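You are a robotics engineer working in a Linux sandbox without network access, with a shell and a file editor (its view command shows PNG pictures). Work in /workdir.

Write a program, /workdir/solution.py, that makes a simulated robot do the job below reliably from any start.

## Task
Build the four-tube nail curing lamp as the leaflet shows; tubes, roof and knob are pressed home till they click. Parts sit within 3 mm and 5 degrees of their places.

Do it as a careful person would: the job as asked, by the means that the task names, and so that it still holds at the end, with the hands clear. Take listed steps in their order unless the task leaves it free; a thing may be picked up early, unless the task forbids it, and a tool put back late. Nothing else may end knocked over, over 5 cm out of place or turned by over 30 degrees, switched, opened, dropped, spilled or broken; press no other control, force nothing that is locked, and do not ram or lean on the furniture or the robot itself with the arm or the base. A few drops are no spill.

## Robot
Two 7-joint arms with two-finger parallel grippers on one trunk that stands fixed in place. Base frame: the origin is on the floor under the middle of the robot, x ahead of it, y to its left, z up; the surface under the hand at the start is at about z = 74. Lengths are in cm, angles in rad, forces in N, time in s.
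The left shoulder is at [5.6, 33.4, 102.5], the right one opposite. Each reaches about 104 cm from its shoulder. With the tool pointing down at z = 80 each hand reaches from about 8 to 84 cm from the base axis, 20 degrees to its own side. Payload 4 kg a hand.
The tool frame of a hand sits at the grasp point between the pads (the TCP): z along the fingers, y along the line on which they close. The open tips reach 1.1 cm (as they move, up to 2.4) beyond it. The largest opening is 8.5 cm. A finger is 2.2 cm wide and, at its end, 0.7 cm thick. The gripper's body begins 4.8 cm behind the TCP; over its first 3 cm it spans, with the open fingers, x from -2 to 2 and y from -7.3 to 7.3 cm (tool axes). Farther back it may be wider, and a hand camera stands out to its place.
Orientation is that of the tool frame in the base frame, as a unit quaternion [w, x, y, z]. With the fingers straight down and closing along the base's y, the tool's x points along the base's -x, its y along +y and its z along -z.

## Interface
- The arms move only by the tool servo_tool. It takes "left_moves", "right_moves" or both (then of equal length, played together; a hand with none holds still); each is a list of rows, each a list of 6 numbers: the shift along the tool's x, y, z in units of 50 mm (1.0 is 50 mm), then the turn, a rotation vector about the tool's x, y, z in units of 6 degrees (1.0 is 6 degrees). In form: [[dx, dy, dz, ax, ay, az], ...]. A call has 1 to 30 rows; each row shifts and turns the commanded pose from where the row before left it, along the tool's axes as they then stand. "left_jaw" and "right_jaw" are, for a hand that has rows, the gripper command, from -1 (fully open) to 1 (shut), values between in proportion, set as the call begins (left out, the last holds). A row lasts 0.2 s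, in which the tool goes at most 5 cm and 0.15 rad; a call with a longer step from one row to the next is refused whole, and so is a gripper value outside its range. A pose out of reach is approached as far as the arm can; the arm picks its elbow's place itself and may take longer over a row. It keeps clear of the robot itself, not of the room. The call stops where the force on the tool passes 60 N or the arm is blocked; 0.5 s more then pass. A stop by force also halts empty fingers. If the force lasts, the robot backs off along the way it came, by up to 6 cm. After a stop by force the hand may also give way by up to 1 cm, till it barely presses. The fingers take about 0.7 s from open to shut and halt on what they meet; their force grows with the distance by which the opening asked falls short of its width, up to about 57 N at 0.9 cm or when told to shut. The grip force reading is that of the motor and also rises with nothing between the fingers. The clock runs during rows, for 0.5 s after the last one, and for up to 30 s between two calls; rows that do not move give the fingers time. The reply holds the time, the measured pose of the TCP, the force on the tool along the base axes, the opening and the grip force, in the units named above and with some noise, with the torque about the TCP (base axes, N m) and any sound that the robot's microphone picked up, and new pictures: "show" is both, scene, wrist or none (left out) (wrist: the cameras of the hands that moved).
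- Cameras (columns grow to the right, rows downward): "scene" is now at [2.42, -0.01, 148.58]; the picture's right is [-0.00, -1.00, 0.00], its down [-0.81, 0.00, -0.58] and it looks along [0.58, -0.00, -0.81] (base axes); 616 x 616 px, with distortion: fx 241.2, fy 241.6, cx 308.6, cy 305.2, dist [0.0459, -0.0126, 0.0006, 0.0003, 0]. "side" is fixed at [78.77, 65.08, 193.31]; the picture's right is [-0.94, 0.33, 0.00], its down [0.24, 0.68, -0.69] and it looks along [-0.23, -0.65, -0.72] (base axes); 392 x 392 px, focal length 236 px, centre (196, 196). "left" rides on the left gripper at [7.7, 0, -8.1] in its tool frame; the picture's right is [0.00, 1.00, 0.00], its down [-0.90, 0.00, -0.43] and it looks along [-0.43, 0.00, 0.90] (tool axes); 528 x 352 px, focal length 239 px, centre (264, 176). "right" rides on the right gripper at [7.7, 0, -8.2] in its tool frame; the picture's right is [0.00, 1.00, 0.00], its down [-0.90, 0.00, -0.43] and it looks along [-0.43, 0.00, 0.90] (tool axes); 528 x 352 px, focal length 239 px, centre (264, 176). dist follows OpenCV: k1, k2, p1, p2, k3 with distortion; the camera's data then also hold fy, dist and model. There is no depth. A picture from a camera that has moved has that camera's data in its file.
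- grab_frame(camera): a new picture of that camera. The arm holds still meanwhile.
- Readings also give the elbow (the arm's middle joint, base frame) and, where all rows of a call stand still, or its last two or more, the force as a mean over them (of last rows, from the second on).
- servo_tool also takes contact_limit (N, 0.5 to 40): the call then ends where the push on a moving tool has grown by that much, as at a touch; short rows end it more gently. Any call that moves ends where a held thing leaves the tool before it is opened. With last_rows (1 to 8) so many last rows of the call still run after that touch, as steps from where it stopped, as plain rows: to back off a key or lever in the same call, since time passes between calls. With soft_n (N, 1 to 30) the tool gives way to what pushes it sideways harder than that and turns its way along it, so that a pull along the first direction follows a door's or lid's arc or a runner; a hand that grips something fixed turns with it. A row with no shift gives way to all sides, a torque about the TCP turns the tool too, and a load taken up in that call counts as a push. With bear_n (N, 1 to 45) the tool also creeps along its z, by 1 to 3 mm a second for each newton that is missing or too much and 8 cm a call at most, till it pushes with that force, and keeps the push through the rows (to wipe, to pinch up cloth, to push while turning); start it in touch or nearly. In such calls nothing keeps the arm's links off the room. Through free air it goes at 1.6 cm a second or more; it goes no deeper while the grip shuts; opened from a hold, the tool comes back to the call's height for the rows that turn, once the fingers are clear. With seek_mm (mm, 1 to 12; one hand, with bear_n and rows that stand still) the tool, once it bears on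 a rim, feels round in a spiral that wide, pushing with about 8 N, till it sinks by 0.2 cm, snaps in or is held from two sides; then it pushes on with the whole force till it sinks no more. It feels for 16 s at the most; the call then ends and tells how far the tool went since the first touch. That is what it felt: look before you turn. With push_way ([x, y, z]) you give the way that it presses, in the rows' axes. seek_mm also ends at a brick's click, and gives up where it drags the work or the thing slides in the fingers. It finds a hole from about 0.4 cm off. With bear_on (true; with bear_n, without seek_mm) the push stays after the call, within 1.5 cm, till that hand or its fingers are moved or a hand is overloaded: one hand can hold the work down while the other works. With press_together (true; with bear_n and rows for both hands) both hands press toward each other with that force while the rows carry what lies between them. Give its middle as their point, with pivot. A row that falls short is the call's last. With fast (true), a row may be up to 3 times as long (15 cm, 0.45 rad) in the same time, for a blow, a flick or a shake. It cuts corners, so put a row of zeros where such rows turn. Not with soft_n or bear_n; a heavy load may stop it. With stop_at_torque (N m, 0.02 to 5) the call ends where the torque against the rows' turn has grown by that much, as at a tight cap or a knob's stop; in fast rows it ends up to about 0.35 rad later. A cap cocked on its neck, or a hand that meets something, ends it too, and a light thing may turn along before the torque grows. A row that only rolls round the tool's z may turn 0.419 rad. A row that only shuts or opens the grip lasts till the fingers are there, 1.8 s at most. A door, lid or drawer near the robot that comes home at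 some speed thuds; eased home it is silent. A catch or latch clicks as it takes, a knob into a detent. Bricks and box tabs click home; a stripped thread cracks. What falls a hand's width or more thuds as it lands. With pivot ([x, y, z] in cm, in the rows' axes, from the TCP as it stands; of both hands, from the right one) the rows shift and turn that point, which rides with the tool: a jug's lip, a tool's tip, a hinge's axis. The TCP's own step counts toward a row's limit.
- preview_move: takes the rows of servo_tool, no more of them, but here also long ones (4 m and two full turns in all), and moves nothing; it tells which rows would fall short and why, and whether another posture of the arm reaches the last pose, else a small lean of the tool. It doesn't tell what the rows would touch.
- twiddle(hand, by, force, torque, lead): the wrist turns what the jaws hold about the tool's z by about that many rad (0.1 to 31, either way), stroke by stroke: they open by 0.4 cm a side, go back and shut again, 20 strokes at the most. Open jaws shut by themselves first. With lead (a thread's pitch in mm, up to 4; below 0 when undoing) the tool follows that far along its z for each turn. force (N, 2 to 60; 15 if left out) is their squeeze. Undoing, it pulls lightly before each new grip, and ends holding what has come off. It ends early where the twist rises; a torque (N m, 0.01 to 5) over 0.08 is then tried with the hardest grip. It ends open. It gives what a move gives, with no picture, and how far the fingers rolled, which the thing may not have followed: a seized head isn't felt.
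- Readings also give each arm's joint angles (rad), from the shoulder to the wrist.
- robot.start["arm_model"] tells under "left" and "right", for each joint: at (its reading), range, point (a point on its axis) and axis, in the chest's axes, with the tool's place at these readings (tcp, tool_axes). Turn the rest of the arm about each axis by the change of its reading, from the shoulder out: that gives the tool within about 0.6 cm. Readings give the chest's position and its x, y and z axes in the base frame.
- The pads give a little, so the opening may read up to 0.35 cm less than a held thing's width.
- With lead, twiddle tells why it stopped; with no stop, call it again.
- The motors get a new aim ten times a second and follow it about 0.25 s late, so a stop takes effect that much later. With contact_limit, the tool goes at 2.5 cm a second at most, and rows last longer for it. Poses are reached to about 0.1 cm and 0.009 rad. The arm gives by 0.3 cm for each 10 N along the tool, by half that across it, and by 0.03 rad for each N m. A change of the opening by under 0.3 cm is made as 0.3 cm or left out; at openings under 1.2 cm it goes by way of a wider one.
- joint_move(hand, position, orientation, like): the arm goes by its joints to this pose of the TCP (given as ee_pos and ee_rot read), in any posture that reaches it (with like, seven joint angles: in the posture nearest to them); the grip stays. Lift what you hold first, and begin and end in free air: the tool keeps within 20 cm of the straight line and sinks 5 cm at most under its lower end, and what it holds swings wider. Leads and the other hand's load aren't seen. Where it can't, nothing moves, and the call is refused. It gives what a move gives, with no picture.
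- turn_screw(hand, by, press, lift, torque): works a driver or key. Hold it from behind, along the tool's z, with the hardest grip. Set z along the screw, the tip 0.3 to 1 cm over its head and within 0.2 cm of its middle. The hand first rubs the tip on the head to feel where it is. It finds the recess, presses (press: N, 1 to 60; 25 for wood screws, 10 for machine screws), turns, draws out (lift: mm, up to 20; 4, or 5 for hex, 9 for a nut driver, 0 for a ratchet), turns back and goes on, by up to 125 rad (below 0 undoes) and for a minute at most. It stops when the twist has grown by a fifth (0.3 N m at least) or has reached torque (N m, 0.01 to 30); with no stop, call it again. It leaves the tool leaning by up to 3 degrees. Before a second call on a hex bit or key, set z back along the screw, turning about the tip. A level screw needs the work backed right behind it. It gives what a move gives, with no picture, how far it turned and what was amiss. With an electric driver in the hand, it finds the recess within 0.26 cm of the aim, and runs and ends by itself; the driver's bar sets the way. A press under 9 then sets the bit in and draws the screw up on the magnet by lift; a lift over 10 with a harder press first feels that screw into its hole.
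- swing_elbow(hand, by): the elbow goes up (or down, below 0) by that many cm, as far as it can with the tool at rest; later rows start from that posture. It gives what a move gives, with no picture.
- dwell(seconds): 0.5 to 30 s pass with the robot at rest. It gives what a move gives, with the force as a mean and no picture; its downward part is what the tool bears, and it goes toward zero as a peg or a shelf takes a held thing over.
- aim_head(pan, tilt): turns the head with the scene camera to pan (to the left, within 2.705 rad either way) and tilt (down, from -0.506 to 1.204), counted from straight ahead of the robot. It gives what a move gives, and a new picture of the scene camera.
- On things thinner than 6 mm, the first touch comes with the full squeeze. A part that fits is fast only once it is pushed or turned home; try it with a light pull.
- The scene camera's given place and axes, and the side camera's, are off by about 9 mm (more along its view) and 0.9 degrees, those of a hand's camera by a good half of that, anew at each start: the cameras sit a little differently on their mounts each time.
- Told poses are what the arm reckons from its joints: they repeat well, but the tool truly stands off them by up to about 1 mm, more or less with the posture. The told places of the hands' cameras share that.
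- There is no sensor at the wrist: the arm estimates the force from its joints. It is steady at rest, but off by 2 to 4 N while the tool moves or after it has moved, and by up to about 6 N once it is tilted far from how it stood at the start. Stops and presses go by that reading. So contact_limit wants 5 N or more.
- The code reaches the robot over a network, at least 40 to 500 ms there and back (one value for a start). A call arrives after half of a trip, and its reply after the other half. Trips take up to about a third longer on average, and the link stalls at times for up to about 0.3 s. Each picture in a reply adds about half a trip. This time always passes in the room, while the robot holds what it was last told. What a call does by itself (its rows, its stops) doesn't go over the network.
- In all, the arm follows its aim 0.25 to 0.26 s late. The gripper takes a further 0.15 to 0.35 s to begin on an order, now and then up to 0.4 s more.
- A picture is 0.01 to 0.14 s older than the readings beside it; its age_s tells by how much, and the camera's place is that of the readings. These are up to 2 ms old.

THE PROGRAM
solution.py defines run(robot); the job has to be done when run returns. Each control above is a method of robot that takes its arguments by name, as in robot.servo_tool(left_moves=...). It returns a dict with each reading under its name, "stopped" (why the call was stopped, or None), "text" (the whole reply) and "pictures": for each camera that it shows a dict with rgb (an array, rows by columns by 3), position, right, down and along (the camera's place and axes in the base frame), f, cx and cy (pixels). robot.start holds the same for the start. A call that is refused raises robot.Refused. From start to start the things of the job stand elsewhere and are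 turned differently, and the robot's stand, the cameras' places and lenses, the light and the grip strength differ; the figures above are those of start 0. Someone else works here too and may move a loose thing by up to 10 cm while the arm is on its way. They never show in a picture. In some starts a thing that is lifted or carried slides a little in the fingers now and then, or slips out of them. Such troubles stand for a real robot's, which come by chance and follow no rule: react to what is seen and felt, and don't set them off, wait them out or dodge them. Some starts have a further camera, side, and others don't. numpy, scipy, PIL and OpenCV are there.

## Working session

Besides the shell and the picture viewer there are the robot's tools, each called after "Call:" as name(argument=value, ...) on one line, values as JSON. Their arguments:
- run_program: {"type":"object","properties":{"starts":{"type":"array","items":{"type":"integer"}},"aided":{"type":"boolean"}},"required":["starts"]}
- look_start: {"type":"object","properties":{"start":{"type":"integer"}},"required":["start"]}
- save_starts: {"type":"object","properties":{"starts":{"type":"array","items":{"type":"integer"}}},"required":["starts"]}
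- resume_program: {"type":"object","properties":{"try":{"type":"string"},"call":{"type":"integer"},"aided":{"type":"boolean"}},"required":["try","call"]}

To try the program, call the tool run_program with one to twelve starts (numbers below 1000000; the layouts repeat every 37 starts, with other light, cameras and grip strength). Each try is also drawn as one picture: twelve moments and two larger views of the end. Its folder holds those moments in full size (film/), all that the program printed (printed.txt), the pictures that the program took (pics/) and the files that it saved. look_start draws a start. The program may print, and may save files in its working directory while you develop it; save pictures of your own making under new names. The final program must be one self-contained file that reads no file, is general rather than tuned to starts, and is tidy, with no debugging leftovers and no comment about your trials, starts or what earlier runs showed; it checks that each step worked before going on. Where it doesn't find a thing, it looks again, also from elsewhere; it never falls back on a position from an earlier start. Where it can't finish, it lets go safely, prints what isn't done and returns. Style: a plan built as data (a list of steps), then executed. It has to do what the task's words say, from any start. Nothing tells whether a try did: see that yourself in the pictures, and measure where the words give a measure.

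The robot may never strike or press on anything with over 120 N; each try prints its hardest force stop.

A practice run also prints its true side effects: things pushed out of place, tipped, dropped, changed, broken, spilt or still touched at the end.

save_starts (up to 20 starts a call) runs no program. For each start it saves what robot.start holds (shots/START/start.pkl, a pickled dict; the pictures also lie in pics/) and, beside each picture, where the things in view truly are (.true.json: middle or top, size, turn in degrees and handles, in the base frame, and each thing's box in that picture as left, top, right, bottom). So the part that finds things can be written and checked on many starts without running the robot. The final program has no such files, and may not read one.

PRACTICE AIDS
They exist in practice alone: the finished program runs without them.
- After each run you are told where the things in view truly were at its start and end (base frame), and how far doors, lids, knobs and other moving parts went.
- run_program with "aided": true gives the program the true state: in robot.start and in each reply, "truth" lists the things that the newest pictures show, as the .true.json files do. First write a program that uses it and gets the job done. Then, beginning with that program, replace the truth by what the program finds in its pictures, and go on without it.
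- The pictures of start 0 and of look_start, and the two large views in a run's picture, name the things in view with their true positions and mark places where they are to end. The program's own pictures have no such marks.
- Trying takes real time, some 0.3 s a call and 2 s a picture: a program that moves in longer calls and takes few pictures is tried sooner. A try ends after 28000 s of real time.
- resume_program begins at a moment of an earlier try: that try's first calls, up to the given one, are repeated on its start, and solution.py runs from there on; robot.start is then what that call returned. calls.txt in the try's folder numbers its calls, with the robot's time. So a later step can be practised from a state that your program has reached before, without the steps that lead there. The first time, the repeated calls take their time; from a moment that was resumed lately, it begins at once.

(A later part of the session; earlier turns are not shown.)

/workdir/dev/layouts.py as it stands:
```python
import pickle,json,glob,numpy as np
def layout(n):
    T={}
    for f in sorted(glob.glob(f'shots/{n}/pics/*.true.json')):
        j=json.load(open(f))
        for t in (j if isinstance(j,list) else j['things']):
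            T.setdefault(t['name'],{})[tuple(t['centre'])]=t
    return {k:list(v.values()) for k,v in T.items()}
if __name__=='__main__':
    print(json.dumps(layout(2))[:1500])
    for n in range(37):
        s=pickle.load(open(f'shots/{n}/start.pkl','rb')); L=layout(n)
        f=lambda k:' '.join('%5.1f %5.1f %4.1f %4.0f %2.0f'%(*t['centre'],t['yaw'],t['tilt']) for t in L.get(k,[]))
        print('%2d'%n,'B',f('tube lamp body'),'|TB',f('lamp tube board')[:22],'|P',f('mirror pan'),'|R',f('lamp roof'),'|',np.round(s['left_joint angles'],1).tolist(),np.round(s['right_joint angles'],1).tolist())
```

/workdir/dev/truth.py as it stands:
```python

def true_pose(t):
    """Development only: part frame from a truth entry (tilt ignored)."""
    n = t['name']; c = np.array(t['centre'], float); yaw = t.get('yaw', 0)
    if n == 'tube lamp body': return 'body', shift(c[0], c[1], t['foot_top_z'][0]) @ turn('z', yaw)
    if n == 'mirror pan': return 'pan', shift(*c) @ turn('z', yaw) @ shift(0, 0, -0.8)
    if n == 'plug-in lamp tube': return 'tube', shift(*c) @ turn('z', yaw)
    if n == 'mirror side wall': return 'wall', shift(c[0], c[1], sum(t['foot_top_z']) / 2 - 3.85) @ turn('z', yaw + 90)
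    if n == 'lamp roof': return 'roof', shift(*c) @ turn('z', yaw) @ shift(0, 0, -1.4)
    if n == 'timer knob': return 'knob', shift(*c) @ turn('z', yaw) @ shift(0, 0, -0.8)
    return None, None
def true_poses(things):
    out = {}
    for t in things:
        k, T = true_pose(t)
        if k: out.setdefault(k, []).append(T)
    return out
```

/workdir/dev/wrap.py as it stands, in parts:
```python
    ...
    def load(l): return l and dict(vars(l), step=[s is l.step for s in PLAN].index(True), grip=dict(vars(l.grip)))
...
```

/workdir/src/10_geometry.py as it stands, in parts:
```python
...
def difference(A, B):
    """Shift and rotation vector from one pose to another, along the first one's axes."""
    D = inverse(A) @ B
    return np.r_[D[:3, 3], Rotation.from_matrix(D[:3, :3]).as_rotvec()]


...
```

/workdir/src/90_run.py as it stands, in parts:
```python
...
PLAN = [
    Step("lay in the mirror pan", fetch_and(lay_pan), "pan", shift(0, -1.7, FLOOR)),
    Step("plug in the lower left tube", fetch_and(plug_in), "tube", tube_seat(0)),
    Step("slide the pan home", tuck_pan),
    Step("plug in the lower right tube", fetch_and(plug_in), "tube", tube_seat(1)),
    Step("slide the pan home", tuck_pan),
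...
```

```bash
cd /workdir; for f in runs/0{2,3}*/out.txt; do n=$(grep -c "slid " $f); echo $f $n $(grep "  slid " $f | awk '{print}' | grep -v "\[ *-\?0.0[0-9] *-\?0.0[0-9] *-\?0.0[0-9]\]\[" | wc -l); done | tail -30; ls runs/034*99*; grep -n "TROUBLE" -B3 -A3 runs/034*99*/out.txt | cut -c1-200 | head -80
```

```text
runs/022_start4/out.txt 4 3
runs/023_start14/out.txt 18 6
runs/023_start4/out.txt 18 6
runs/024_start12/out.txt 6 4
runs/024_start14/out.txt 20 10
runs/024_start25/out.txt 20 3
runs/024_start4/out.txt 18 2
runs/025_start25/out.txt 0 0
runs/026_start25/out.txt 0 0
runs/027_start40/out.txt 20 7
runs/027_start49/out.txt 18 8
runs/027_start60/out.txt 18 7
runs/027_start61/out.txt 18 9
runs/027_start62/out.txt 15 7
runs/027_start70/out.txt 18 6
runs/028_start44/out.txt 18 12
runs/028_start56/out.txt 18 4
runs/028_start57/out.txt 20 7
runs/028_start62/out.txt 24 8
runs/028_start64/out.txt 18 3
runs/028_start72/out.txt 18 6
runs/029_start57/out.txt 0 0
runs/030_start62/out.txt 0 0
runs/031_start62/out.txt 0 0
runs/032_start62/out.txt 0 0
runs/033_start62/out.txt 0 0
runs/034_start41/out.txt 18 8
runs/034_start51/out.txt 18 2
runs/034_start86/out.txt 18 2
runs/034_start99/out.txt 24 5
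calls.txt
film
film.png
log.pkl
out.txt
pics
printed.txt
snaps.pkl
solution.py
36- 54 122.1 recognise pan sup 0.92 n154 ERR [-0.12 -0.02  0.44] 0.3 tilt 1.4/0
37- 56 124.9 recognise pan sup 0.93 n115 ERR [-0.12 -0.01  0.31] 0.1 tilt 2.7/0
38- 56 124.9 part pan [ 58.53 -12.62  75.41] h92.1 t2.8 ERR [-0.12 -0.02  0.31] 0.1 tilt 2.8/0
39: 60 131.2 TROUBLE it sat beside its place 
40- 64 135.2   kept body sup 0.74 n457 ERR [ 0.03 -0.02 -0.04] 0.2
41- 64 135.2   shifted body sup 0.75 n458 ERR [ 0.05 -0.00 -0.04] 0.1
42- 64 135.2   kept pan sup 0.37 n265 ERR [-0.16 -0.09  0.72] -0.0 tilt 0.3/1
--
58- 83 172.9 recognise pan sup 0.84 n154 ERR [ 0.02 -0.07 -0.16] 0.4 tilt 1.0/2
59- 85 175.7 recognise pan sup 0.81 n112 ERR [ 0.04 -0.03 -0.11] 0.2 tilt 1.8/2
60- 85 175.7 part pan [ 58.46 -12.27  75.35] h92.3 t1.6 ERR [ 0.03 -0.06 -0.05] 0.3 tilt 1.6/2
61: 89 182.4 TROUBLE it sat beside its place 
62- 93 186.2   kept body sup 0.75 n452 ERR [-0.01 -0.03 -0.05] 0.2
63- 93 186.2   shifted body sup 0.76 n452 ERR [-0.02 -0.01 -0.05] 0.2
64- 93 186.2   kept pan sup 0.76 n256 ERR [-0.07 -0.03  0.04] 0.3 tilt 0.1/0
--
213-339 749.8 recognise wall sup 0.78 n193 ERR [ 0.00 -0.01 -0.00] -0.1 tilt 0.0/0
214-341 752.7 recognise wall sup 0.84 n70 ERR [-0.00  0.02 -0.00] 0.2 tilt 0.0/0
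215-341 752.7 part wall [ 76.01  21.00  74.79] h-179.9 t0.0 ERR [-0.01 -0.00 -0.01] 0.1 tilt 0.0/0
216:344 757.8 TROUBLE it slipped out of the fingers 
217-344 757.8 route right 1 40.3 3.3 
218:345 758.6 TROUBLE the right arm was stopped (stopped (left hand): the held thing left the tool; the commanded pose is now the measured one) 
219-345 758.6 route right 1 52.3 1.4 
220-347 764.3 route right 1 46.7 0.5 
221-349 767.7 route left 1 45.8 1.3 
--
247-389 858.5 recognise wall sup 0.57 n207 ERR [-0.37  0.06  0.11] -0.6 tilt 5.8/6
248-391 861.6 recognise wall sup 0.73 n175 ERR [-0.39 -0.07  0.11] -0.6 tilt 5.7/6
249-391 861.6 part wall [57.97 -1.68 75.21] h92.4 t5.7 ERR [-0.39 -0.05  0.11] -0.6 tilt 5.7/6
250:395 868.4 TROUBLE it sat beside its place 
251-396 869.4 route left 1 7.9 1.2 
252-399 875.3   kept body sup 0.77 n409 ERR [-0.01 -0.03 -0.06] -0.5
253-399 875.3   shifted body sup 0.77 n409 ERR [ 0.00 -0.02 -0.06] -0.6
--
291-452 973.9   kept body sup 0.65 n366 ERR [-0.10 -0.06 -0.03] -0.4
292-452 973.9   shifted body sup 0.65 n366 ERR [-0.09 -0.09 -0.03] -0.5
293-452 973.9 lean -4.5 43 37 37 48 72 78 61 49 42 33 34 35 33 34 32 39 37 55 55 54 59 59 48 58 51 40 40 31 34 
294:457 989.5 TROUBLE it had tipped 
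295-460 993.1   kept body sup 0.74 n217 ERR [-0.10 -0.05 -0.02] -0.4
296-460 993.1   shifted body sup 0.76 n217 ERR [-0.09 -0.05 -0.02] -0.7
297-462 996.3   kept body sup 0.69 n377 ERR [-0.08 -0.06 -0.05] -0.4
--
304-468 1014.9   kept body sup 0.72 n337 ERR [ 0.01 -0.09 -0.02] -0.4
305-468 1014.9   shifted body sup 0.72 n337 ERR [ 0.01 -0.10 -0.02] -0.5
306-468 1014.9 lean -5.0 29 33 54 77 78 55 53 47 35 26 21 21 26 24 42 49 48 36 31 34 38 33 26 23 24 28 30 31 35 
307:473 1030.7 TROUBLE it had tipped 
308-476 1034.4   kept body sup 0.79 n198 ERR [ 0.01 -0.10 -0.02] -0.4
309-476 1034.4   shifted body sup 0.80 n198 ERR [ 0.01 -0.10 -0.02] -0.4
310-478 1037.7   kept body sup 0.76 n324 ERR [-0.01 -0.09 -0.02] -0.4
--
380-582 1250.9   kept body sup 0.71 n427 ERR [-0.02 -0.09  0.03] -0.6
381-582 1250.9   shifted body sup 0.71 n428 ERR [-0.02 -0.11  0.03] -0.8
382-582 1250.9 lean 5.0 36 49 56 63 62 53 50 62 54 35 25 23 21 19 27 29 32 36 40 45 49 55 60 69 78 76 72 63 51 
383:587 1266.5 TROUBLE it had tipped 
384-590 1270.1   kept body sup 0.74 n283 ERR [-0.02 -0.08  0.02] -0.6
385-590 1270.1   shifted body sup 0.75 n283 ERR [-0.03 -0.07  0.03] -0.7
386-592 1273.6   kept body sup 0.72 n425 ERR [-0.03 -0.06  0.04] -0.6
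--
393-598 1284.9   kept body sup 0.72 n398 ERR [-0.03 -0.06  0.00] -0.6
394-598 1284.9   shifted body sup 0.72 n395 ERR [-0.05 -0.06  0.01] -0.4
395-598 1284.9 lean -4.5 35 28 35 51 56 62 58 46 37 31 37 34 41 41 56 56 60 57 57 57 54 49 55 45 33 29 29 28 36 
396:603 1300.8 TROUBLE it had tipped 
397-606 1304.2   kept body sup 0.77 n256 ERR [-0.05 -0.06 -0.01] -0.6
398-606 1304.2   shifted body sup 0.77 n256 ERR [-0.05 -0.05 -0.01] -0.6
399-608 1307.6   kept body sup 0.72 n399 ERR [-0.05 -0.06 -0.01] -0.6
```

```bash
cd /workdir; sed -n 8,85p runs/034_start99/out.txt | cut -c1-190; grep -h "inspect pan" runs/02[478]*/out.txt runs/034*/out.txt | cut -c1-170; grep -h "pan down" runs/02[478]*/out.txt runs/034*/out.txt | cut -c1-170
```

```text
 12  30.6 route left 1 17.4 0.7 
 14  34.6 route left 1 29.8 1.8 
 15  40.1 route right 1 44.5 1.5 
 17  45.6 route right 1 41.4 1.3 
 19  51.2 route right 1 41.7 0.5 
 23  61.6 recognise pan sup 0.90 n187 ERR [-0.11 -0.01 -0.01] 0.1 tilt 3.3/4
 25  64.5 recognise pan sup 0.83 n143 ERR [-0.03 -0.01 -0.06] 0.1 tilt 3.4/4
 25  64.5 part pan [ 51.14 -39.38  75.41] h101.1 t3.3 ERR [-0.08 -0.02  0.01] 0.1 tilt 3.3/4
 29  71.0 route right 1 44.5 0.6 
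 32  75.2 route left 1 10.1 1.9 
 35  83.0   kept body sup 0.78 n453 ERR [-0.04 -0.03 -0.04] 0.2
 35  83.0   shifted body sup 0.79 n453 ERR [-0.04 -0.01 -0.04] 0.2
 35  83.0   kept pan sup 0.76 n257 ERR [-0.03 -0.09  0.00] 0.5 tilt 0.0/0
 35  83.0   slid pan sup 0.77 n257 [-0.04 -0.00  0.05][ 0.22  0.27  0.02] ERR [-0.05 -0.08 -0.02] 0.4 tilt 0.3/0
 35  83.0   relate body sup 0.80 n454 ERR [-0.05 -0.04 -0.02] 0.2
 35  83.0   relate pan sup 0.76 n257 [-0.02 -0.01 -0.00][-0.01 -0.01  0.05] ERR [-0.03 -0.09  0.01] 0.5 tilt 0.0/0
 39  91.8   kept pan sup 0.78 n197 ERR [-0.11 -0.02  0.01] 0.4 tilt 0.1/0
 39  91.8   slid pan sup 0.77 n197 [-0.02 -0.00  0.06][ 0.30  0.08  0.10] ERR [-0.12 -0.01 -0.02] 0.4 tilt 0.3/0
 39  91.8   relate body sup 0.84 n335 ERR [-0.01 -0.06 -0.00] 0.2
 39  91.8   relate pan sup 0.76 n197 [ 0.01  0.00  0.01][ 0.06 -0.04 -0.09] ERR [-0.11 -0.02  0.01] 0.4 tilt 0.1/0
 41  96.2 pan down [-0.04 -0.68 -0.03] [ 0.32  0.39  2.40] 
 43  98.7 pan in [-0.01 -0.07  0.09] [-1.33 -0.75 -1.70] 
 50 108.4   kept body sup 0.80 n645 ERR [-0.03 -0.04 -0.04] 0.2
 50 108.4   shifted body sup 0.80 n645 ERR [-0.03 -0.04 -0.04] 0.2
 50 108.4   relate body sup 0.81 n645 ERR [-0.04 -0.05 -0.03] 0.2
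 50 108.4   relate pan sup 0.82 n281 [-0.00 -0.00 -0.00][ 0.18  0.02  0.01] ERR [-0.05  0.08 -0.12] 0.3 tilt 2.1/0
 50 108.4 inspect pan sup 0.82 n281 [ 0.02  0.03 -0.10][ 2.05  0.11  0.02] ERR [-0.05  0.08 -0.12] 0.3 tilt 2.1/0
 50 108.4 route right 1 9.8 3.2 
 54 122.1 recognise pan sup 0.92 n154 ERR [-0.12 -0.02  0.44] 0.3 tilt 1.4/0
 56 124.9 recognise pan sup 0.93 n115 ERR [-0.12 -0.01  0.31] 0.1 tilt 2.7/0
 56 124.9 part pan [ 58.53 -12.62  75.41] h92.1 t2.8 ERR [-0.12 -0.02  0.31] 0.1 tilt 2.8/0
 60 131.2 TROUBLE it sat beside its place 
 64 135.2   kept body sup 0.74 n457 ERR [ 0.03 -0.02 -0.04] 0.2
 64 135.2   shifted body sup 0.75 n458 ERR [ 0.05 -0.00 -0.04] 0.1
 64 135.2   kept pan sup 0.37 n265 ERR [-0.16 -0.09  0.72] -0.0 tilt 0.3/1
 64 135.2   slid pan sup 0.66 n276 [ 0.06 -0.01  0.73][-0.23  0.02  0.08] ERR [-0.21 -0.10  0.01] -0.1 tilt 0.1/1
 64 135.2   relate body sup 0.83 n460 ERR [ 0.06 -0.04 -0.02] 0.2
 64 135.2   relate pan sup 0.60 n275 [-0.00 -0.01  0.02][-0.08 -0.07 -0.07] ERR [-0.22 -0.11  0.04] -0.2 tilt 0.2/1
 68 142.7   kept pan sup 0.74 n212 ERR [-0.24 -0.11  0.02] 0.1 tilt 0.5/1
 68 142.7   slid pan sup 0.77 n212 [-0.06  0.01  0.03][ 0.33  0.05 -0.01] ERR [-0.23 -0.10  0.00] 0.3 tilt 0.4/1
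 68 142.7   relate body sup 0.85 n364 ERR [ 0.02 -0.06 -0.01] 0.2
 68 142.7   relate pan sup 0.74 n211 [ 0.04 -0.01 -0.05][-0.42 -0.15 -0.15] ERR [-0.24 -0.11  0.02] 0.1 tilt 0.5/1
 70 146.8 pan down [ 0.02 -0.62  0.46] [-0.32 -0.49  0.80] 
 72 149.3 pan in [ 0.05 -0.00  0.51] [-1.95 -1.33 -1.90] 
 79 159.1   kept body sup 0.75 n660 ERR [ 0.04 -0.05 -0.06] 0.2
 79 159.1   shifted body sup 0.75 n660 ERR [ 0.04 -0.05 -0.06] 0.3
 79 159.1   relate body sup 0.84 n638 ERR [ 0.05 -0.07 -0.04] 0.2
 79 159.1   relate pan sup 0.81 n265 [-0.01 -0.00  0.06][-0.04 -0.39  0.04] ERR [ 0.11 -0.07 -0.13] 0.4 tilt 1.9/2
 79 159.1 inspect pan sup 0.81 n265 [ 0.29 -0.01  0.20][-0.26 -1.88  0.16] ERR [ 0.11 -0.07 -0.13] 0.4 tilt 1.9/2
 79 159.1 route right 1 10.2 3.1 
 83 172.9 recognise pan sup 0.84 n154 ERR [ 0.02 -0.07 -0.16] 0.4 tilt 1.0/2
 85 175.7 recognise pan sup 0.81 n112 ERR [ 0.04 -0.03 -0.11] 0.2 tilt 1.8/2
 85 175.7 part pan [ 58.46 -12.27  75.35] h92.3 t1.6 ERR [ 0.03 -0.06 -0.05] 0.3 tilt 1.6/2
 89 182.4 TROUBLE it sat beside its place 
 93 186.2   kept body sup 0.75 n452 ERR [-0.01 -0.03 -0.05] 0.2
 93 186.2   shifted body sup 0.76 n452 ERR [-0.02 -0.01 -0.05] 0.2
 93 186.2   kept pan sup 0.76 n256 ERR [-0.07 -0.03  0.04] 0.3 tilt 0.1/0
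 93 186.2   slid pan sup 0.77 n256 [-0.00 -0.00  0.05][-0.03  0.06 -0.04] ERR [-0.07 -0.02  0.02] 0.3 tilt 0.1/0
 93 186.2   relate body sup 0.78 n453 ERR [-0.02 -0.04 -0.03] 0.2
 93 186.2   relate pan sup 0.75 n256 [-0.00 -0.01 -0.02][-0.21 -0.03  0.04] ERR [-0.07 -0.03  0.04] 0.3 tilt 0.1/0
 97 194.2   kept pan sup 0.78 n196 ERR [ 0.02 -0.05  0.05] 0.3 tilt 0.2/0
 97 194.2   slid pan sup 0.79 n196 [-0.02 -0.01  0.05][ 0.30 -0.30  0.05] ERR [ 0.00 -0.05  0.03] 0.3 tilt 0.3/0
 97 194.2   relate body sup 0.87 n343 ERR [ 0.04 -0.06 -0.00] 0.2
 97 194.2   relate pan sup 0.81 n196 [-0.00  0.00  0.01][ 0.11  0.18 -0.02] ERR [ 0.02 -0.06  0.06] 0.3 tilt 0.1/0
 99 198.8 pan down [ 0.01 -0.62 -0.02] [-1.15  1.25  1.70] 
101 201.4 pan in [ 0.03 -0.07  0.10] [ 1.58  2.14  0.20] 
108 211.6   kept body sup 0.82 n646 ERR [-0.03 -0.03 -0.04] 0.2
108 211.6   shifted body sup 0.82 n646 ERR [-0.04 -0.02 -0.04] 0.2
108 211.6   relate body sup 0.83 n646 ERR [-0.04 -0.04 -0.03] 0.2
108 211.6   relate pan sup 0.84 n270 [-0.00 -0.01 -0.01][ 0.26  0.06  0.03] ERR [-0.09  0.08 -0.11] 0.1 tilt 2.1/0
108 211.6 inspect pan sup 0.84 n270 [ 0.08  0.02 -0.08][ 2.12  0.04 -0.09] ERR [-0.09  0.08 -0.11] 0.1 tilt 2.1/0
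108 211.6 ===== plug in the lower left tube 
108 211.6 route left 1 10.2 2.0 
109 219.4 route right 1 22.5 1.0 
113 225.7 recognise tube sup 0.94 n91 ERR [-0.05  0.13 -0.00] -0.1 tilt 0.2/0
115 228.2 recognise tube sup 0.84 n94 ERR [-0.03  0.17  0.00] -0.1 tilt 0.2/0
115 228.2 part tube [ 58.82  10.55  75.81] h-90.2 t0.3 ERR [-0.05  0.12  0.01] -0.2 tilt 0.3/0
119 235.1 route right 1 22.2 2.4 
 48 123.4 inspect pan sup 0.82 n362 [-0.17 -0.09  0.02][-0.43 -0.04 -0.05] ERR [-0.00 -0.06 -0.05] -0.2 tilt 0.4/0
 47 102.3 inspect pan sup 0.84 n359 [ 0.17 -0.07  0.02][-0.25 -0.10 -0.19] ERR [ 0.14  0.04 -0.02] 0.4 tilt 0.3/0
 47 100.4 inspect pan sup 0.83 n292 [ 0.01  0.04  0.12][ 0.86  1.92  0.20] ERR [-0.05  0.03  0.10] 0.5 tilt 2.1/0
 48 101.2 inspect pan sup 0.82 n405 [-0.14 -0.08  0.09][-0.67  0.15  0.26] ERR [-0.07 -0.06  0.04] 0.2 tilt 0.7/0
 48  99.3 inspect pan sup 0.78 n403 [-0.12 -0.04  0.02][-1.13  0.42  0.18] ERR [-0.01 -0.08 -0.08] 0.3 tilt 1.2/0
 48 127.2 inspect pan sup 0.83 n405 [-0.14 -0.05  0.09][-0.08 -0.18  0.08] ERR [-0.06  0.00  0.06] 0.2 tilt 0.2/0
 48  96.8 inspect pan sup 0.81 n407 [ 0.04 -0.03  0.00][-0.42  0.16  0.27] ERR [ 0.09 -0.02 -0.02] 0.2 tilt 0.5/0
 48 111.1 inspect pan sup 0.81 n405 [ 0.01 -0.03 -0.01][-0.13 -0.05  0.34] ERR [-0.02  0.04  0.05] 0.4 tilt 0.1/0
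 47 106.5 inspect pan sup 0.80 n265 [-0.01 -0.00 -0.12][-0.64 -0.11 -0.05] ERR [-0.10 -0.05 -0.17] 0.3 tilt 0.6/0
 48 134.4 inspect pan sup 0.83 n406 [-0.13 -0.08  0.06][-0.44 -0.34 -0.04] ERR [-0.02 -0.02  0.10] -0.3 tilt 0.6/0
 51 127.8 inspect pan sup 0.83 n272 [ 0.07 -0.03 -0.18][ 0.83 -0.32 -0.15] ERR [-0.13  0.18 -0.30] -0.2 tilt 0.9/0
 49 111.7 inspect pan sup 0.84 n364 [ 0.13 -0.07  0.09][-0.39 -0.40 -0.27] ERR [ 0.05 -0.07  0.04] -0.7 tilt 0.6/0
 49 119.4 inspect pan sup 0.79 n326 [-0.00 -0.01  0.00][-0.59  0.35  0.17] ERR [-0.08 -0.02 -0.02] 0.6 tilt 0.7/0
 49 114.2 inspect pan sup 0.83 n263 [-0.07  0.03  0.17][ 0.45  0.92  0.03] ERR [-0.16  0.06  0.16] 0.3 tilt 1.0/0
 77 164.3 inspect pan sup 0.78 n265 [-0.10  0.05  0.14][ 0.46  0.77 -0.17] ERR [-0.11  0.03  0.12] 0.1 tilt 0.9/0
 49 110.7 inspect pan sup 0.85 n379 [-0.14 -0.02  0.16][ 0.67 -0.16 -0.10] ERR [-0.11 -0.11  0.10] -0.4 tilt 0.7/0
 50 130.7 inspect pan sup 0.83 n403 [ 0.17 -0.03 -0.01][-0.57  0.03  0.23] ERR [ 0.10 -0.02 -0.07] 0.1 tilt 0.6/0
 50 104.9 inspect pan sup 0.82 n403 [ 0.00 -0.02  0.07][-0.34 -0.19  0.01] ERR [-0.02 -0.04  0.04] 0.0 tilt 0.4/0
 49 119.9 inspect pan sup 0.81 n406 [ 0.14  0.00  0.02][-0.20  0.22  0.16] ERR [ 0.13  0.10  0.01] 0.6 tilt 0.3/0
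 50 138.8 inspect pan sup 0.86 n407 [ 0.02 -0.07  0.02][ 0.01 -0.00  0.22] ERR [ 0.03  0.09  0.01] 0.3 tilt 0.0/0
 50 108.4 inspect pan sup 0.82 n281 [ 0.02  0.03 -0.10][ 2.05  0.11  0.02] ERR [-0.05  0.08 -0.12] 0.3 tilt 2.1/0
 79 159.1 inspect pan sup 0.81 n265 [ 0.29 -0.01  0.20][-0.26 -1.88  0.16] ERR [ 0.11 -0.07 -0.13] 0.4 tilt 1.9/2
108 211.6 inspect pan sup 0.84 n270 [ 0.08  0.02 -0.08][ 2.12  0.04 -0.09] ERR [-0.09  0.08 -0.11] 0.1 tilt 2.1/0
 40 111.8 pan down [-0.01 -0.57  0.05] [-0.70 -0.80  1.80] 
 39  92.7 pan down [-0.05 -0.64  0.04] [ 1.26 -0.45  0.30] 
 39  89.7 pan down [-0.01 -0.63  0.04] [-0.11 -0.30  0.90] 
 40  91.4 pan down [-0.01 -0.54  0.12] [-2.30 -1.20  1.20] 
 40  89.0 pan down [-0.08 -0.56  0.06] [-1.10  0.70  1.60] 
 40 115.7 pan down [-0.10 -0.54  0.06] [-0.20  1.10  0.60] 
 40  86.2 pan down [-0.04 -0.56  0.05] [-0.10  0.70  0.50] 
 40  99.4 pan down [-0.06 -0.56  0.08] [ 1.90 -0.10 -0.80] 
 39  93.4 pan down [ 0.02 -0.67 -0.03] [-0.21 -0.19  3.30] 
 40 121.5 pan down [-0.00 -0.58  0.05] [-0.89 -2.10  0.20] 
 42 115.2 pan down [-0.03 -0.68  0.01] [ 0.97  1.52  1.70] 
 40 100.5 pan down [-0.05 -0.63  0.07] [-0.19  1.19  0.40] 
 40 108.4 pan down [ 0.03 -0.65  0.02] [-0.17  0.89 -0.20] 
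 40 100.3 pan down [ 0.01 -0.64 -0.04] [-0.52 -0.38  2.10] 
 68 149.8 pan down [ 0.04 -0.58 -0.01] [-2.56  1.20  3.60] 
 40  98.2 pan down [-0.02 -0.66  0.04] [-0.11  0.09  4.40] 
 41 118.0 pan down [-0.01 -0.61  0.02] [-0.30 -0.30  0.90] 
 41  93.7 pan down [-0.02 -0.60  0.10] [ 0.30 -0.80  0.40] 
 40 105.8 pan down [ 0.04 -0.59  0.09] [ 1.49 -0.17  2.20] 
 41 123.0 pan down [-0.11 -0.60  0.06] [ 1.30 -0.50 -0.30] 
 41  96.2 pan down [-0.04 -0.68 -0.03] [ 0.32  0.39  2.40] 
 70 146.8 pan down [ 0.02 -0.62  0.46] [-0.32 -0.49  0.80] 
 99 198.8 pan down [ 0.01 -0.62 -0.02] [-1.15  1.25  1.70] 
```

```bash
cd /workdir; cat dev/score.py; for p in 027 028 034; do python dev/score.py $p; done; cat runs/034_start41/printed.txt
```

```text
exec(open('/workdir/dev/lib.py').read())
import re
def runs(args): return [d for a in args for d in sorted(glob.glob('/workdir/runs/%s*'%a))]
def score(d):
    log=[e for e in pickle.load(open(d+'/log.pkl','rb')) if e[0]!='note' and 'refused' not in e[2]]
    things=[t for n,k,r in log[-3:] for t in r.get('truth',[])]; P=true_poses(things); out=open(d+'/out.txt').read()
    t=next(r['t'] for n,k,r in log[::-1] if 't' in r); s='%s %.0fs'%(d.split('/')[-1],t)
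    if 'body' in P:
        B=P['body'][0]; B0=true_poses(log[0][2]['truth'])['body'][0]; s+=' body moved %.1f/%.0f |'%apart(B0,B)
        for st in PLAN:
            if st.kind and st.kind in P:
                e=min((difference(B@st.seat,T@turn('z',a)) for T in P[st.kind] for a in ((0,180) if st.kind in('wall','roof') else (0,))),key=lambda e:np.linalg.norm(e[:3])+(st.kind!='knob')*abs(e[5]))
                n=np.linalg.norm(e[:3]); s+=' %s%.2f'%(st.kind[0],n)+(str(e[:3]) if n>0.22 else '')
            elif st.kind: s+=' %s?'%st.kind[0]
    s+=' lean '+','.join(str(min(t['tilt']%90,90-t['tilt']%90)) for t in {tuple(t['centre']):t for t in things if 'wall' in t['name']}.values())
    s+=' | offers %d pokes %d'%(out.count(' offer'),out.count(' poke'))+' clicks '+','.join(re.findall(r'press (\d+) .*True',out))
    print(s)
    for l in out.splitlines():
        if 'TROUBLE' in l or 'failed' in l or 'Error' in l: print('     ',l[:150])
    for i,(n,k,r) in enumerate(log):
        if r.get('stopped') and 'as much as' not in r['stopped']: print('      stop',i,r['stopped'][:110])
        if r.get('heard') and r['heard']!='snap': print('      heard',i,r['heard'])
if __name__=='__main__':
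    for d in runs(sys.argv[1:]): score(d)
027_start40 752s body moved 0.3/2 | p0.14 t0.06 t0.08 t0.07 t0.07 w0.09 w0.01 r0.03 k0.03 lean 0,0 | offers 4 pokes 5 clicks 20,28,28,28,28
      262 484.7 TROUBLE it sits beside its place 
      288 518.0 TROUBLE it is nowhere to be seen 
027_start49 760s body moved 1.4/1 | p0.07 t0.03 t0.11 t0.03 t0.11 w0.04 w0.12 r0.04 k0.07 lean 0,0 | offers 4 pokes 7 clicks 28,20,28,45,20
027_start60 678s body moved 0.3/1 | p0.07 t0.03 t0.03 t0.03 t0.03 w0.04 w0.12 r0.04 k0.10 lean 0,0 | offers 4 pokes 5 clicks 20,20,20,36,20
027_start61 755s body moved 1.0/2 | p0.06 t0.06 t0.07 t0.07 t0.07 w0.12 w0.13 r0.07 k0.12 lean 0,0 | offers 4 pokes 5 clicks 20,28,28,28,28,20
027_start62 809s body moved 0.4/2 | p0.16 t0.09 t0.12 t0.07 t0.04 w46.15[ 43.03 -16.67   0.05] w26.52[ 20.63 -16.67   0.05] r34.49[-32.78  -7.94  -7.20] k29.75[ 11.57 -26.09  -8.40] lean 44,5 | offers 4 pokes 0 clicks 20,20,20,28
      250 594.8 TROUBLE the left hand did not get there (out of reach) 
      251 596.3 TROUBLE the left hand did not get there (out of reach) 
      263 636.0 TROUBLE it does not show between the fingers 
      275 691.5 TROUBLE it does not show between the fingers 
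      287 742.7 TROUBLE it does not show between the fingers 
      299 782.2 TROUBLE it does not show between the fingers 
027_start70 795s body moved 0.6/2 | p0.19 t0.14 t0.09 t0.07 t0.08 w0.09 w0.11 r0.07 k0.03 lean 0,0 | offers 4 pokes 5 clicks 20,20,28,36,28
028_start44 834s body moved 0.9/2 | p0.03 t0.13 t5.69[-5.33  0.00  2.00] t0.13 t0.07 w0.21 w0.04 r0.06 k0.07 lean 0,0 | offers 4 pokes 8 clicks 20,28,28,20,45,20
028_start56 786s body moved 0.5/2 | p0.18 t0.02 t0.11 t0.06 t0.08 w0.02 w0.05 r0.02 k0.04 lean 0,0 | offers 4 pokes 6 clicks 28,20,20,28,28,20
028_start57 864s body moved 1.3/4 | p0.07 t? t? t? t? w0.06 w0.12 r0.06 k0.07 lean 0,0 | offers 4 pokes 25 clicks 28,28,20,45,20
      425 789.1 TROUBLE it does not find its opening 
028_start62 1077s body moved 1.0/1 | p0.09 t10.91[ 10.72   0.01   2.00] t0.10 t5.32[ 5.32  0.01  0.00] t0.08 w0.26[ 0.25  0.07  0.00] w0.15 r0.01 k0.02 lean 0,6 | offers 4 pokes 8 clicks 20,20,20,28,36,28
       58 131.6 TROUBLE it sat beside its place 
      344 810.1 TROUBLE it sat beside its place 
      373 877.1 TROUBLE it sat beside its place 
028_start64 822s body moved 0.2/1 | p0.02 t0.02 t0.09 t0.04 t0.07 w0.10 w0.03 r0.05 k0.10 lean 0,0 | offers 4 pokes 4 clicks 20,20,20,28,28,20
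028_start72 785s body moved 0.4/3 | p0.19 t5.84[ 5.48 -0.09  2.00] t0.10 t0.12 t0.09 w0.09 w0.05 r0.01 k0.03 lean 0,0 | offers 4 pokes 6 clicks 20,20,20,45,20
034_start41 946s body moved 0.7/1 | p0.10 t0.03 t0.11 t0.10 t0.11 w0.06 w0.12 r0.04 k0.07 lean 0,0 | offers 4 pokes 3 clicks 28,28,28,45,28
      361 681.7 TROUBLE it had tipped 
      476 901.0 TROUBLE it had tipped 
      492 933.2 TROUBLE it had tipped 
      stop 424 stopped in row 3 (right hand): it sank and bears again, or is held from two sides; the commanded pose is now t
034_start51 1271s body moved 0.1/0 | p0.12 t0.15 t0.08 t0.08 t0.07 w0.25[ 0.04 -0.25  0.00] w0.09 r0.08 k0.08 lean 0,0 | offers 4 pokes 3 clicks 28,28,20,20,28,28
      361 893.3 TROUBLE it had tipped 
      377 930.1 TROUBLE it had tipped 
      489 1216.0 TROUBLE it had tipped 
      505 1254.5 TROUBLE it had tipped 
      stop 437 stopped in row 3 (left hand): it sank and bears again, or is held from two sides; the commanded pose is now th
034_start86 1204s body moved 0.9/1 | p0.20 t0.07 t0.13 t0.07 t0.13 w0.12 w0.21 r0.06 k0.07 lean 0,0 | offers 4 pokes 3 clicks 20,28,20,36
      350 836.2 TROUBLE it had tipped 
      367 881.1 TROUBLE it had tipped 
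      377 907.4 TROUBLE it had tipped 
      485 1141.6 TROUBLE it had tipped 
      501 1184.8 TROUBLE it had tipped 
      stop 437 stopped in row 3 (left hand): it sank and bears again, or is held from two sides; the commanded pose is now th
034_start99 1316s body moved 1.1/1 | p0.21 t0.10 t0.19 t0.09 t0.12 w0.10 w0.09 r0.01 k0.02 lean 0,0 | offers 4 pokes 4 clicks 20,20,20,20,28,28
       60 131.2 TROUBLE it sat beside its place 
       89 182.4 TROUBLE it sat beside its place 
      344 757.8 TROUBLE it slipped out of the fingers 
      345 758.6 TROUBLE the right arm was stopped (stopped (left hand): the held thing left the tool; the commanded pose is now the measured one) 
      395 868.4 TROUBLE it sat beside its place 
      457 989.5 TROUBLE it had tipped 
      473 1030.7 TROUBLE it had tipped 
      587 1266.5 TROUBLE it had tipped 
      603 1300.8 TROUBLE it had tipped 
      stop 345 stopped (left hand): the held thing left the tool; the commanded pose is now the measured one
      stop 537 stopped in row 3 (left hand): it sank and bears again, or is held from two sides; the commanded pose is now th
check the left wall: it had tipped
check the left wall under the roof: it had tipped
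check the right wall under the roof: it had tipped
The lamp is built.
```

```bash
cd /workdir; cat > dev/pan.py <<'E'
exec(open('/workdir/dev/lib.py').read())
for d in [d for a in sys.argv[1:] for d in sorted(glob.glob('/workdir/runs/%s*'%a))]:
    log=[e for e in pickle.load(open(d+'/log.pkl','rb')) if e[0]!='note' and 'refused' not in e[2]]
    marks={int(l.split()[0]):l.split('=====')[1].strip() for l in open(d+'/out.txt') if '=====' in l}
    seq=[];cur=[]
    for i,(n,k,r) in enumerate(log):
        P=true_poses(r.get('truth',[]))
        if 'body' in P and 'pan' in P:
            e=difference(P['body'][0]@PLAN[0].seat,P['pan'][0])
            if np.linalg.norm(e[:3])<1.5: cur.append(e[:2])
        if r.get('heard')=='snap' or i==len(log)-1 or (i in marks):
            if cur: seq.append('%.2f,%.2f'%tuple(np.mean(cur,axis=0))); cur=[]
            seq.append('*' if r.get('heard')=='snap' else '|')
    print(d[-11:],' '.join(seq))
E
python dev/pan.py 027 028 034
```

```text
027_start40 -0.07,-0.19 | -0.09,-0.00 * -0.10,-0.01 | -0.10,0.00 | -0.09,0.00 * -0.07,-0.10 | -0.07,-0.07 | -0.07,-0.00 * -0.17,-0.00 | -0.14,-0.00 | -0.07,-0.00 * -0.14,-0.01 | -0.14,-0.01 | -0.14,-0.01 | -0.14,-0.01 * -0.14,-0.01 | -0.14,-0.01 * -0.14,-0.01 | -0.14,-0.01 |
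027_start49 -0.08,-0.17 | -0.10,-0.00 * -0.03,-0.07 | 0.00,-0.07 | 0.00,0.00 * -0.08,-0.04 | -0.07,-0.00 | -0.07,-0.00 * -0.07,-0.06 | -0.07,-0.07 | -0.07,-0.00 * -0.07,-0.10 | -0.07,-0.10 | -0.07,-0.10 | -0.07,-0.10 * -0.07,-0.10 | -0.07,-0.10 * -0.07,-0.00 | -0.07,-0.00 |
027_start60 -0.02,-0.18 | -0.01,-0.00 * 0.00,-0.10 | 0.00,-0.07 | 0.00,0.00 * 0.00,0.00 | 0.00,0.00 | -0.01,-0.00 * -0.07,-0.02 | -0.07,-0.00 | -0.07,-0.00 * -0.07,-0.04 | -0.07,-0.00 | -0.07,-0.00 | -0.07,-0.00 * -0.07,-0.00 | -0.07,-0.00 * -0.07,-0.00 | -0.07,-0.00 |
027_start61 0.00,-0.19 | 0.00,0.00 * 0.06,-0.01 | 0.10,0.00 | 0.09,0.00 * -0.01,-0.00 | 0.03,0.00 | 0.03,-0.01 * 0.03,-0.10 | 0.03,-0.07 | 0.03,0.00 * 0.06,0.00 | 0.06,0.00 | 0.06,0.00 | 0.06,0.00 * 0.06,0.00 | 0.06,0.00 * 0.06,0.00 | 0.06,0.00 |
027_start62 0.03,-0.19 | 0.04,-0.01 * 0.07,-0.10 | 0.07,-0.07 | 0.07,-0.00 * 0.04,-0.00 | 0.02,-0.00 | -0.05,-0.00 * 0.04,-0.00 | 0.04,-0.00 | 0.04,-0.01 * -0.13,-0.10 | -0.13,-0.10 |
027_start70 0.01,-0.18 | 0.00,-0.02 * 0.04,-0.10 | 0.03,-0.07 | 0.09,0.00 * 0.10,0.00 | 0.13,0.00 | 0.13,-0.00 * 0.09,0.00 | 0.13,0.00 | 0.12,-0.00 * 0.15,-0.10 | 0.16,-0.10 | 0.16,-0.10 | 0.16,-0.10 * 0.16,-0.10 | 0.16,-0.10 * 0.16,-0.10 | 0.16,-0.10 |
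028_start44 0.14,-0.23 | 0.13,-0.10 * 0.13,-0.10 | 0.13,-0.07 | 0.12,-0.01 * -0.03,-0.09 | -0.03,-0.07 | -0.04,-0.01 * -0.09,-0.09 | -0.07,-0.07 | -0.00,0.00 * -0.03,0.00 | -0.03,0.00 | -0.03,0.00 | -0.03,0.00 * -0.03,0.00 | -0.03,0.00 * -0.03,0.00 | -0.03,0.00 |
028_start56 0.08,-0.16 | 0.11,0.00 * 0.15,0.01 | 0.15,0.01 | 0.15,0.01 * 0.05,-0.00 | 0.05,-0.00 | 0.05,-0.00 * 0.18,0.01 | 0.18,0.01 | 0.18,0.01 * 0.18,0.01 | 0.18,0.01 | 0.18,0.01 | 0.18,0.01 * 0.18,0.01 | 0.18,0.01 * 0.18,0.01 | 0.18,0.01 |
028_start57 0.05,-0.18 | 0.05,-0.01 * 0.02,-0.09 | 0.02,-0.07 | 0.02,-0.00 * -0.10,-0.01 | -0.11,-0.01 | -0.11,-0.01 * -0.14,-0.01 | -0.14,-0.01 | -0.14,-0.01 * -0.07,-0.00 | -0.07,-0.00 | -0.07,-0.00 | -0.07,-0.00 * -0.07,-0.00 | -0.07,-0.00 * -0.07,-0.00 | -0.07,-0.00 |
028_start62 0.01,-0.11 | -0.05,-0.01 * -0.03,0.00 | -0.03,0.00 | -0.02,-0.00 * 0.04,-0.00 | 0.01,-0.00 | -0.06,-0.00 * 0.04,-0.00 | 0.04,-0.00 | 0.02,-0.00 * -0.08,-0.02 | -0.09,0.00 | -0.09,0.00 | -0.09,0.00 * -0.09,0.00 | -0.09,0.00 * -0.09,0.00 | -0.09,0.00 |
028_start64 -0.01,-0.18 | -0.01,-0.01 * 0.02,-0.00 | 0.02,-0.00 | 0.02,-0.00 * 0.02,-0.00 | 0.02,-0.00 | 0.02,-0.00 * -0.08,-0.01 | -0.08,-0.01 | -0.08,-0.01 * 0.02,-0.02 | 0.02,-0.00 | 0.02,-0.00 | 0.02,-0.00 * 0.02,-0.00 | 0.02,-0.00 * 0.02,-0.00 | 0.02,-0.00 |
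028_start72 0.08,-0.18 | 0.10,0.00 * 0.00,-0.10 | 0.00,-0.07 | 0.01,-0.00 * 0.10,-0.10 | 0.06,-0.07 | 0.06,0.00 * 0.19,0.01 | 0.19,0.01 | 0.18,0.01 * 0.19,0.01 | 0.19,0.01 | 0.19,0.01 | 0.19,0.01 * 0.19,0.01 | 0.19,0.01 * 0.19,0.01 | 0.19,0.01 |
034_start41 -0.03,-0.16 | -0.00,-0.00 * -0.10,0.00 | -0.10,0.00 | -0.08,0.00 * -0.06,-0.00 | -0.05,-0.00 | 0.00,-0.00 * 0.03,0.00 | 0.03,0.00 | 0.03,0.00 * 0.03,-0.10 | 0.03,-0.10 | 0.03,-0.10 | 0.03,-0.10 | 0.03,-0.10 | 0.03,-0.10 | 0.03,-0.10 | 0.03,-0.10 * 0.03,-0.10 | 0.03,-0.10 * 0.03,-0.10 | 0.03,-0.10 | 0.03,-0.10 | 0.03,-0.10 | 0.03,-0.10 | 0.03,-0.10 |
034_start51 0.04,-0.15 | 0.03,-0.01 * 0.09,-0.03 | 0.12,0.01 | 0.12,0.07 * 0.02,-0.02 | 0.02,-0.01 | 0.02,-0.01 * 0.05,-0.01 | 0.05,0.02 | 0.06,0.08 * 0.02,-0.01 | 0.02,-0.01 | 0.02,-0.01 | 0.02,-0.01 | 0.02,-0.01 | 0.02,-0.01 | 0.02,-0.01 | 0.02,-0.01 * 0.10,-0.02 | 0.12,-0.02 * 0.12,-0.02 | 0.12,-0.02 | 0.12,-0.02 | 0.12,-0.02 | 0.12,-0.02 | 0.12,-0.02 |
034_start86 -0.02,-0.25 | 0.00,-0.10 * 0.00,-0.10 | 0.00,-0.07 | -0.01,-0.00 * -0.07,-0.00 | -0.07,-0.00 | -0.07,-0.00 * -0.07,-0.10 | -0.07,-0.07 | -0.07,-0.00 * -0.17,-0.09 | -0.17,-0.10 | -0.17,-0.10 | -0.17,-0.10 | -0.17,-0.10 | -0.17,-0.10 | -0.17,-0.10 | -0.17,-0.10 * -0.17,-0.10 | -0.17,-0.10 * -0.17,-0.10 | -0.17,-0.10 | -0.17,-0.10 | -0.17,-0.10 | -0.17,-0.10 | -0.17,-0.10 |
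034_start99 0.13,-0.16 | 0.14,-0.11 * 0.14,-0.11 | 0.14,-0.08 | 0.13,-0.01 * 0.01,-0.00 | -0.02,-0.00 | -0.08,0.00 * 0.04,-0.09 | 0.01,-0.07 | -0.07,0.00 * -0.19,-0.09 | -0.19,-0.09 | -0.19,-0.09 | -0.19,-0.09 | -0.19,-0.09 | -0.19,-0.09 | -0.19,-0.09 | -0.19,-0.09 * -0.19,-0.09 | -0.19,-0.09 * -0.19,-0.09 | -0.19,-0.09 | -0.19,-0.09 | -0.19,-0.09 | -0.19,-0.09 | -0.19,-0.09 |
```

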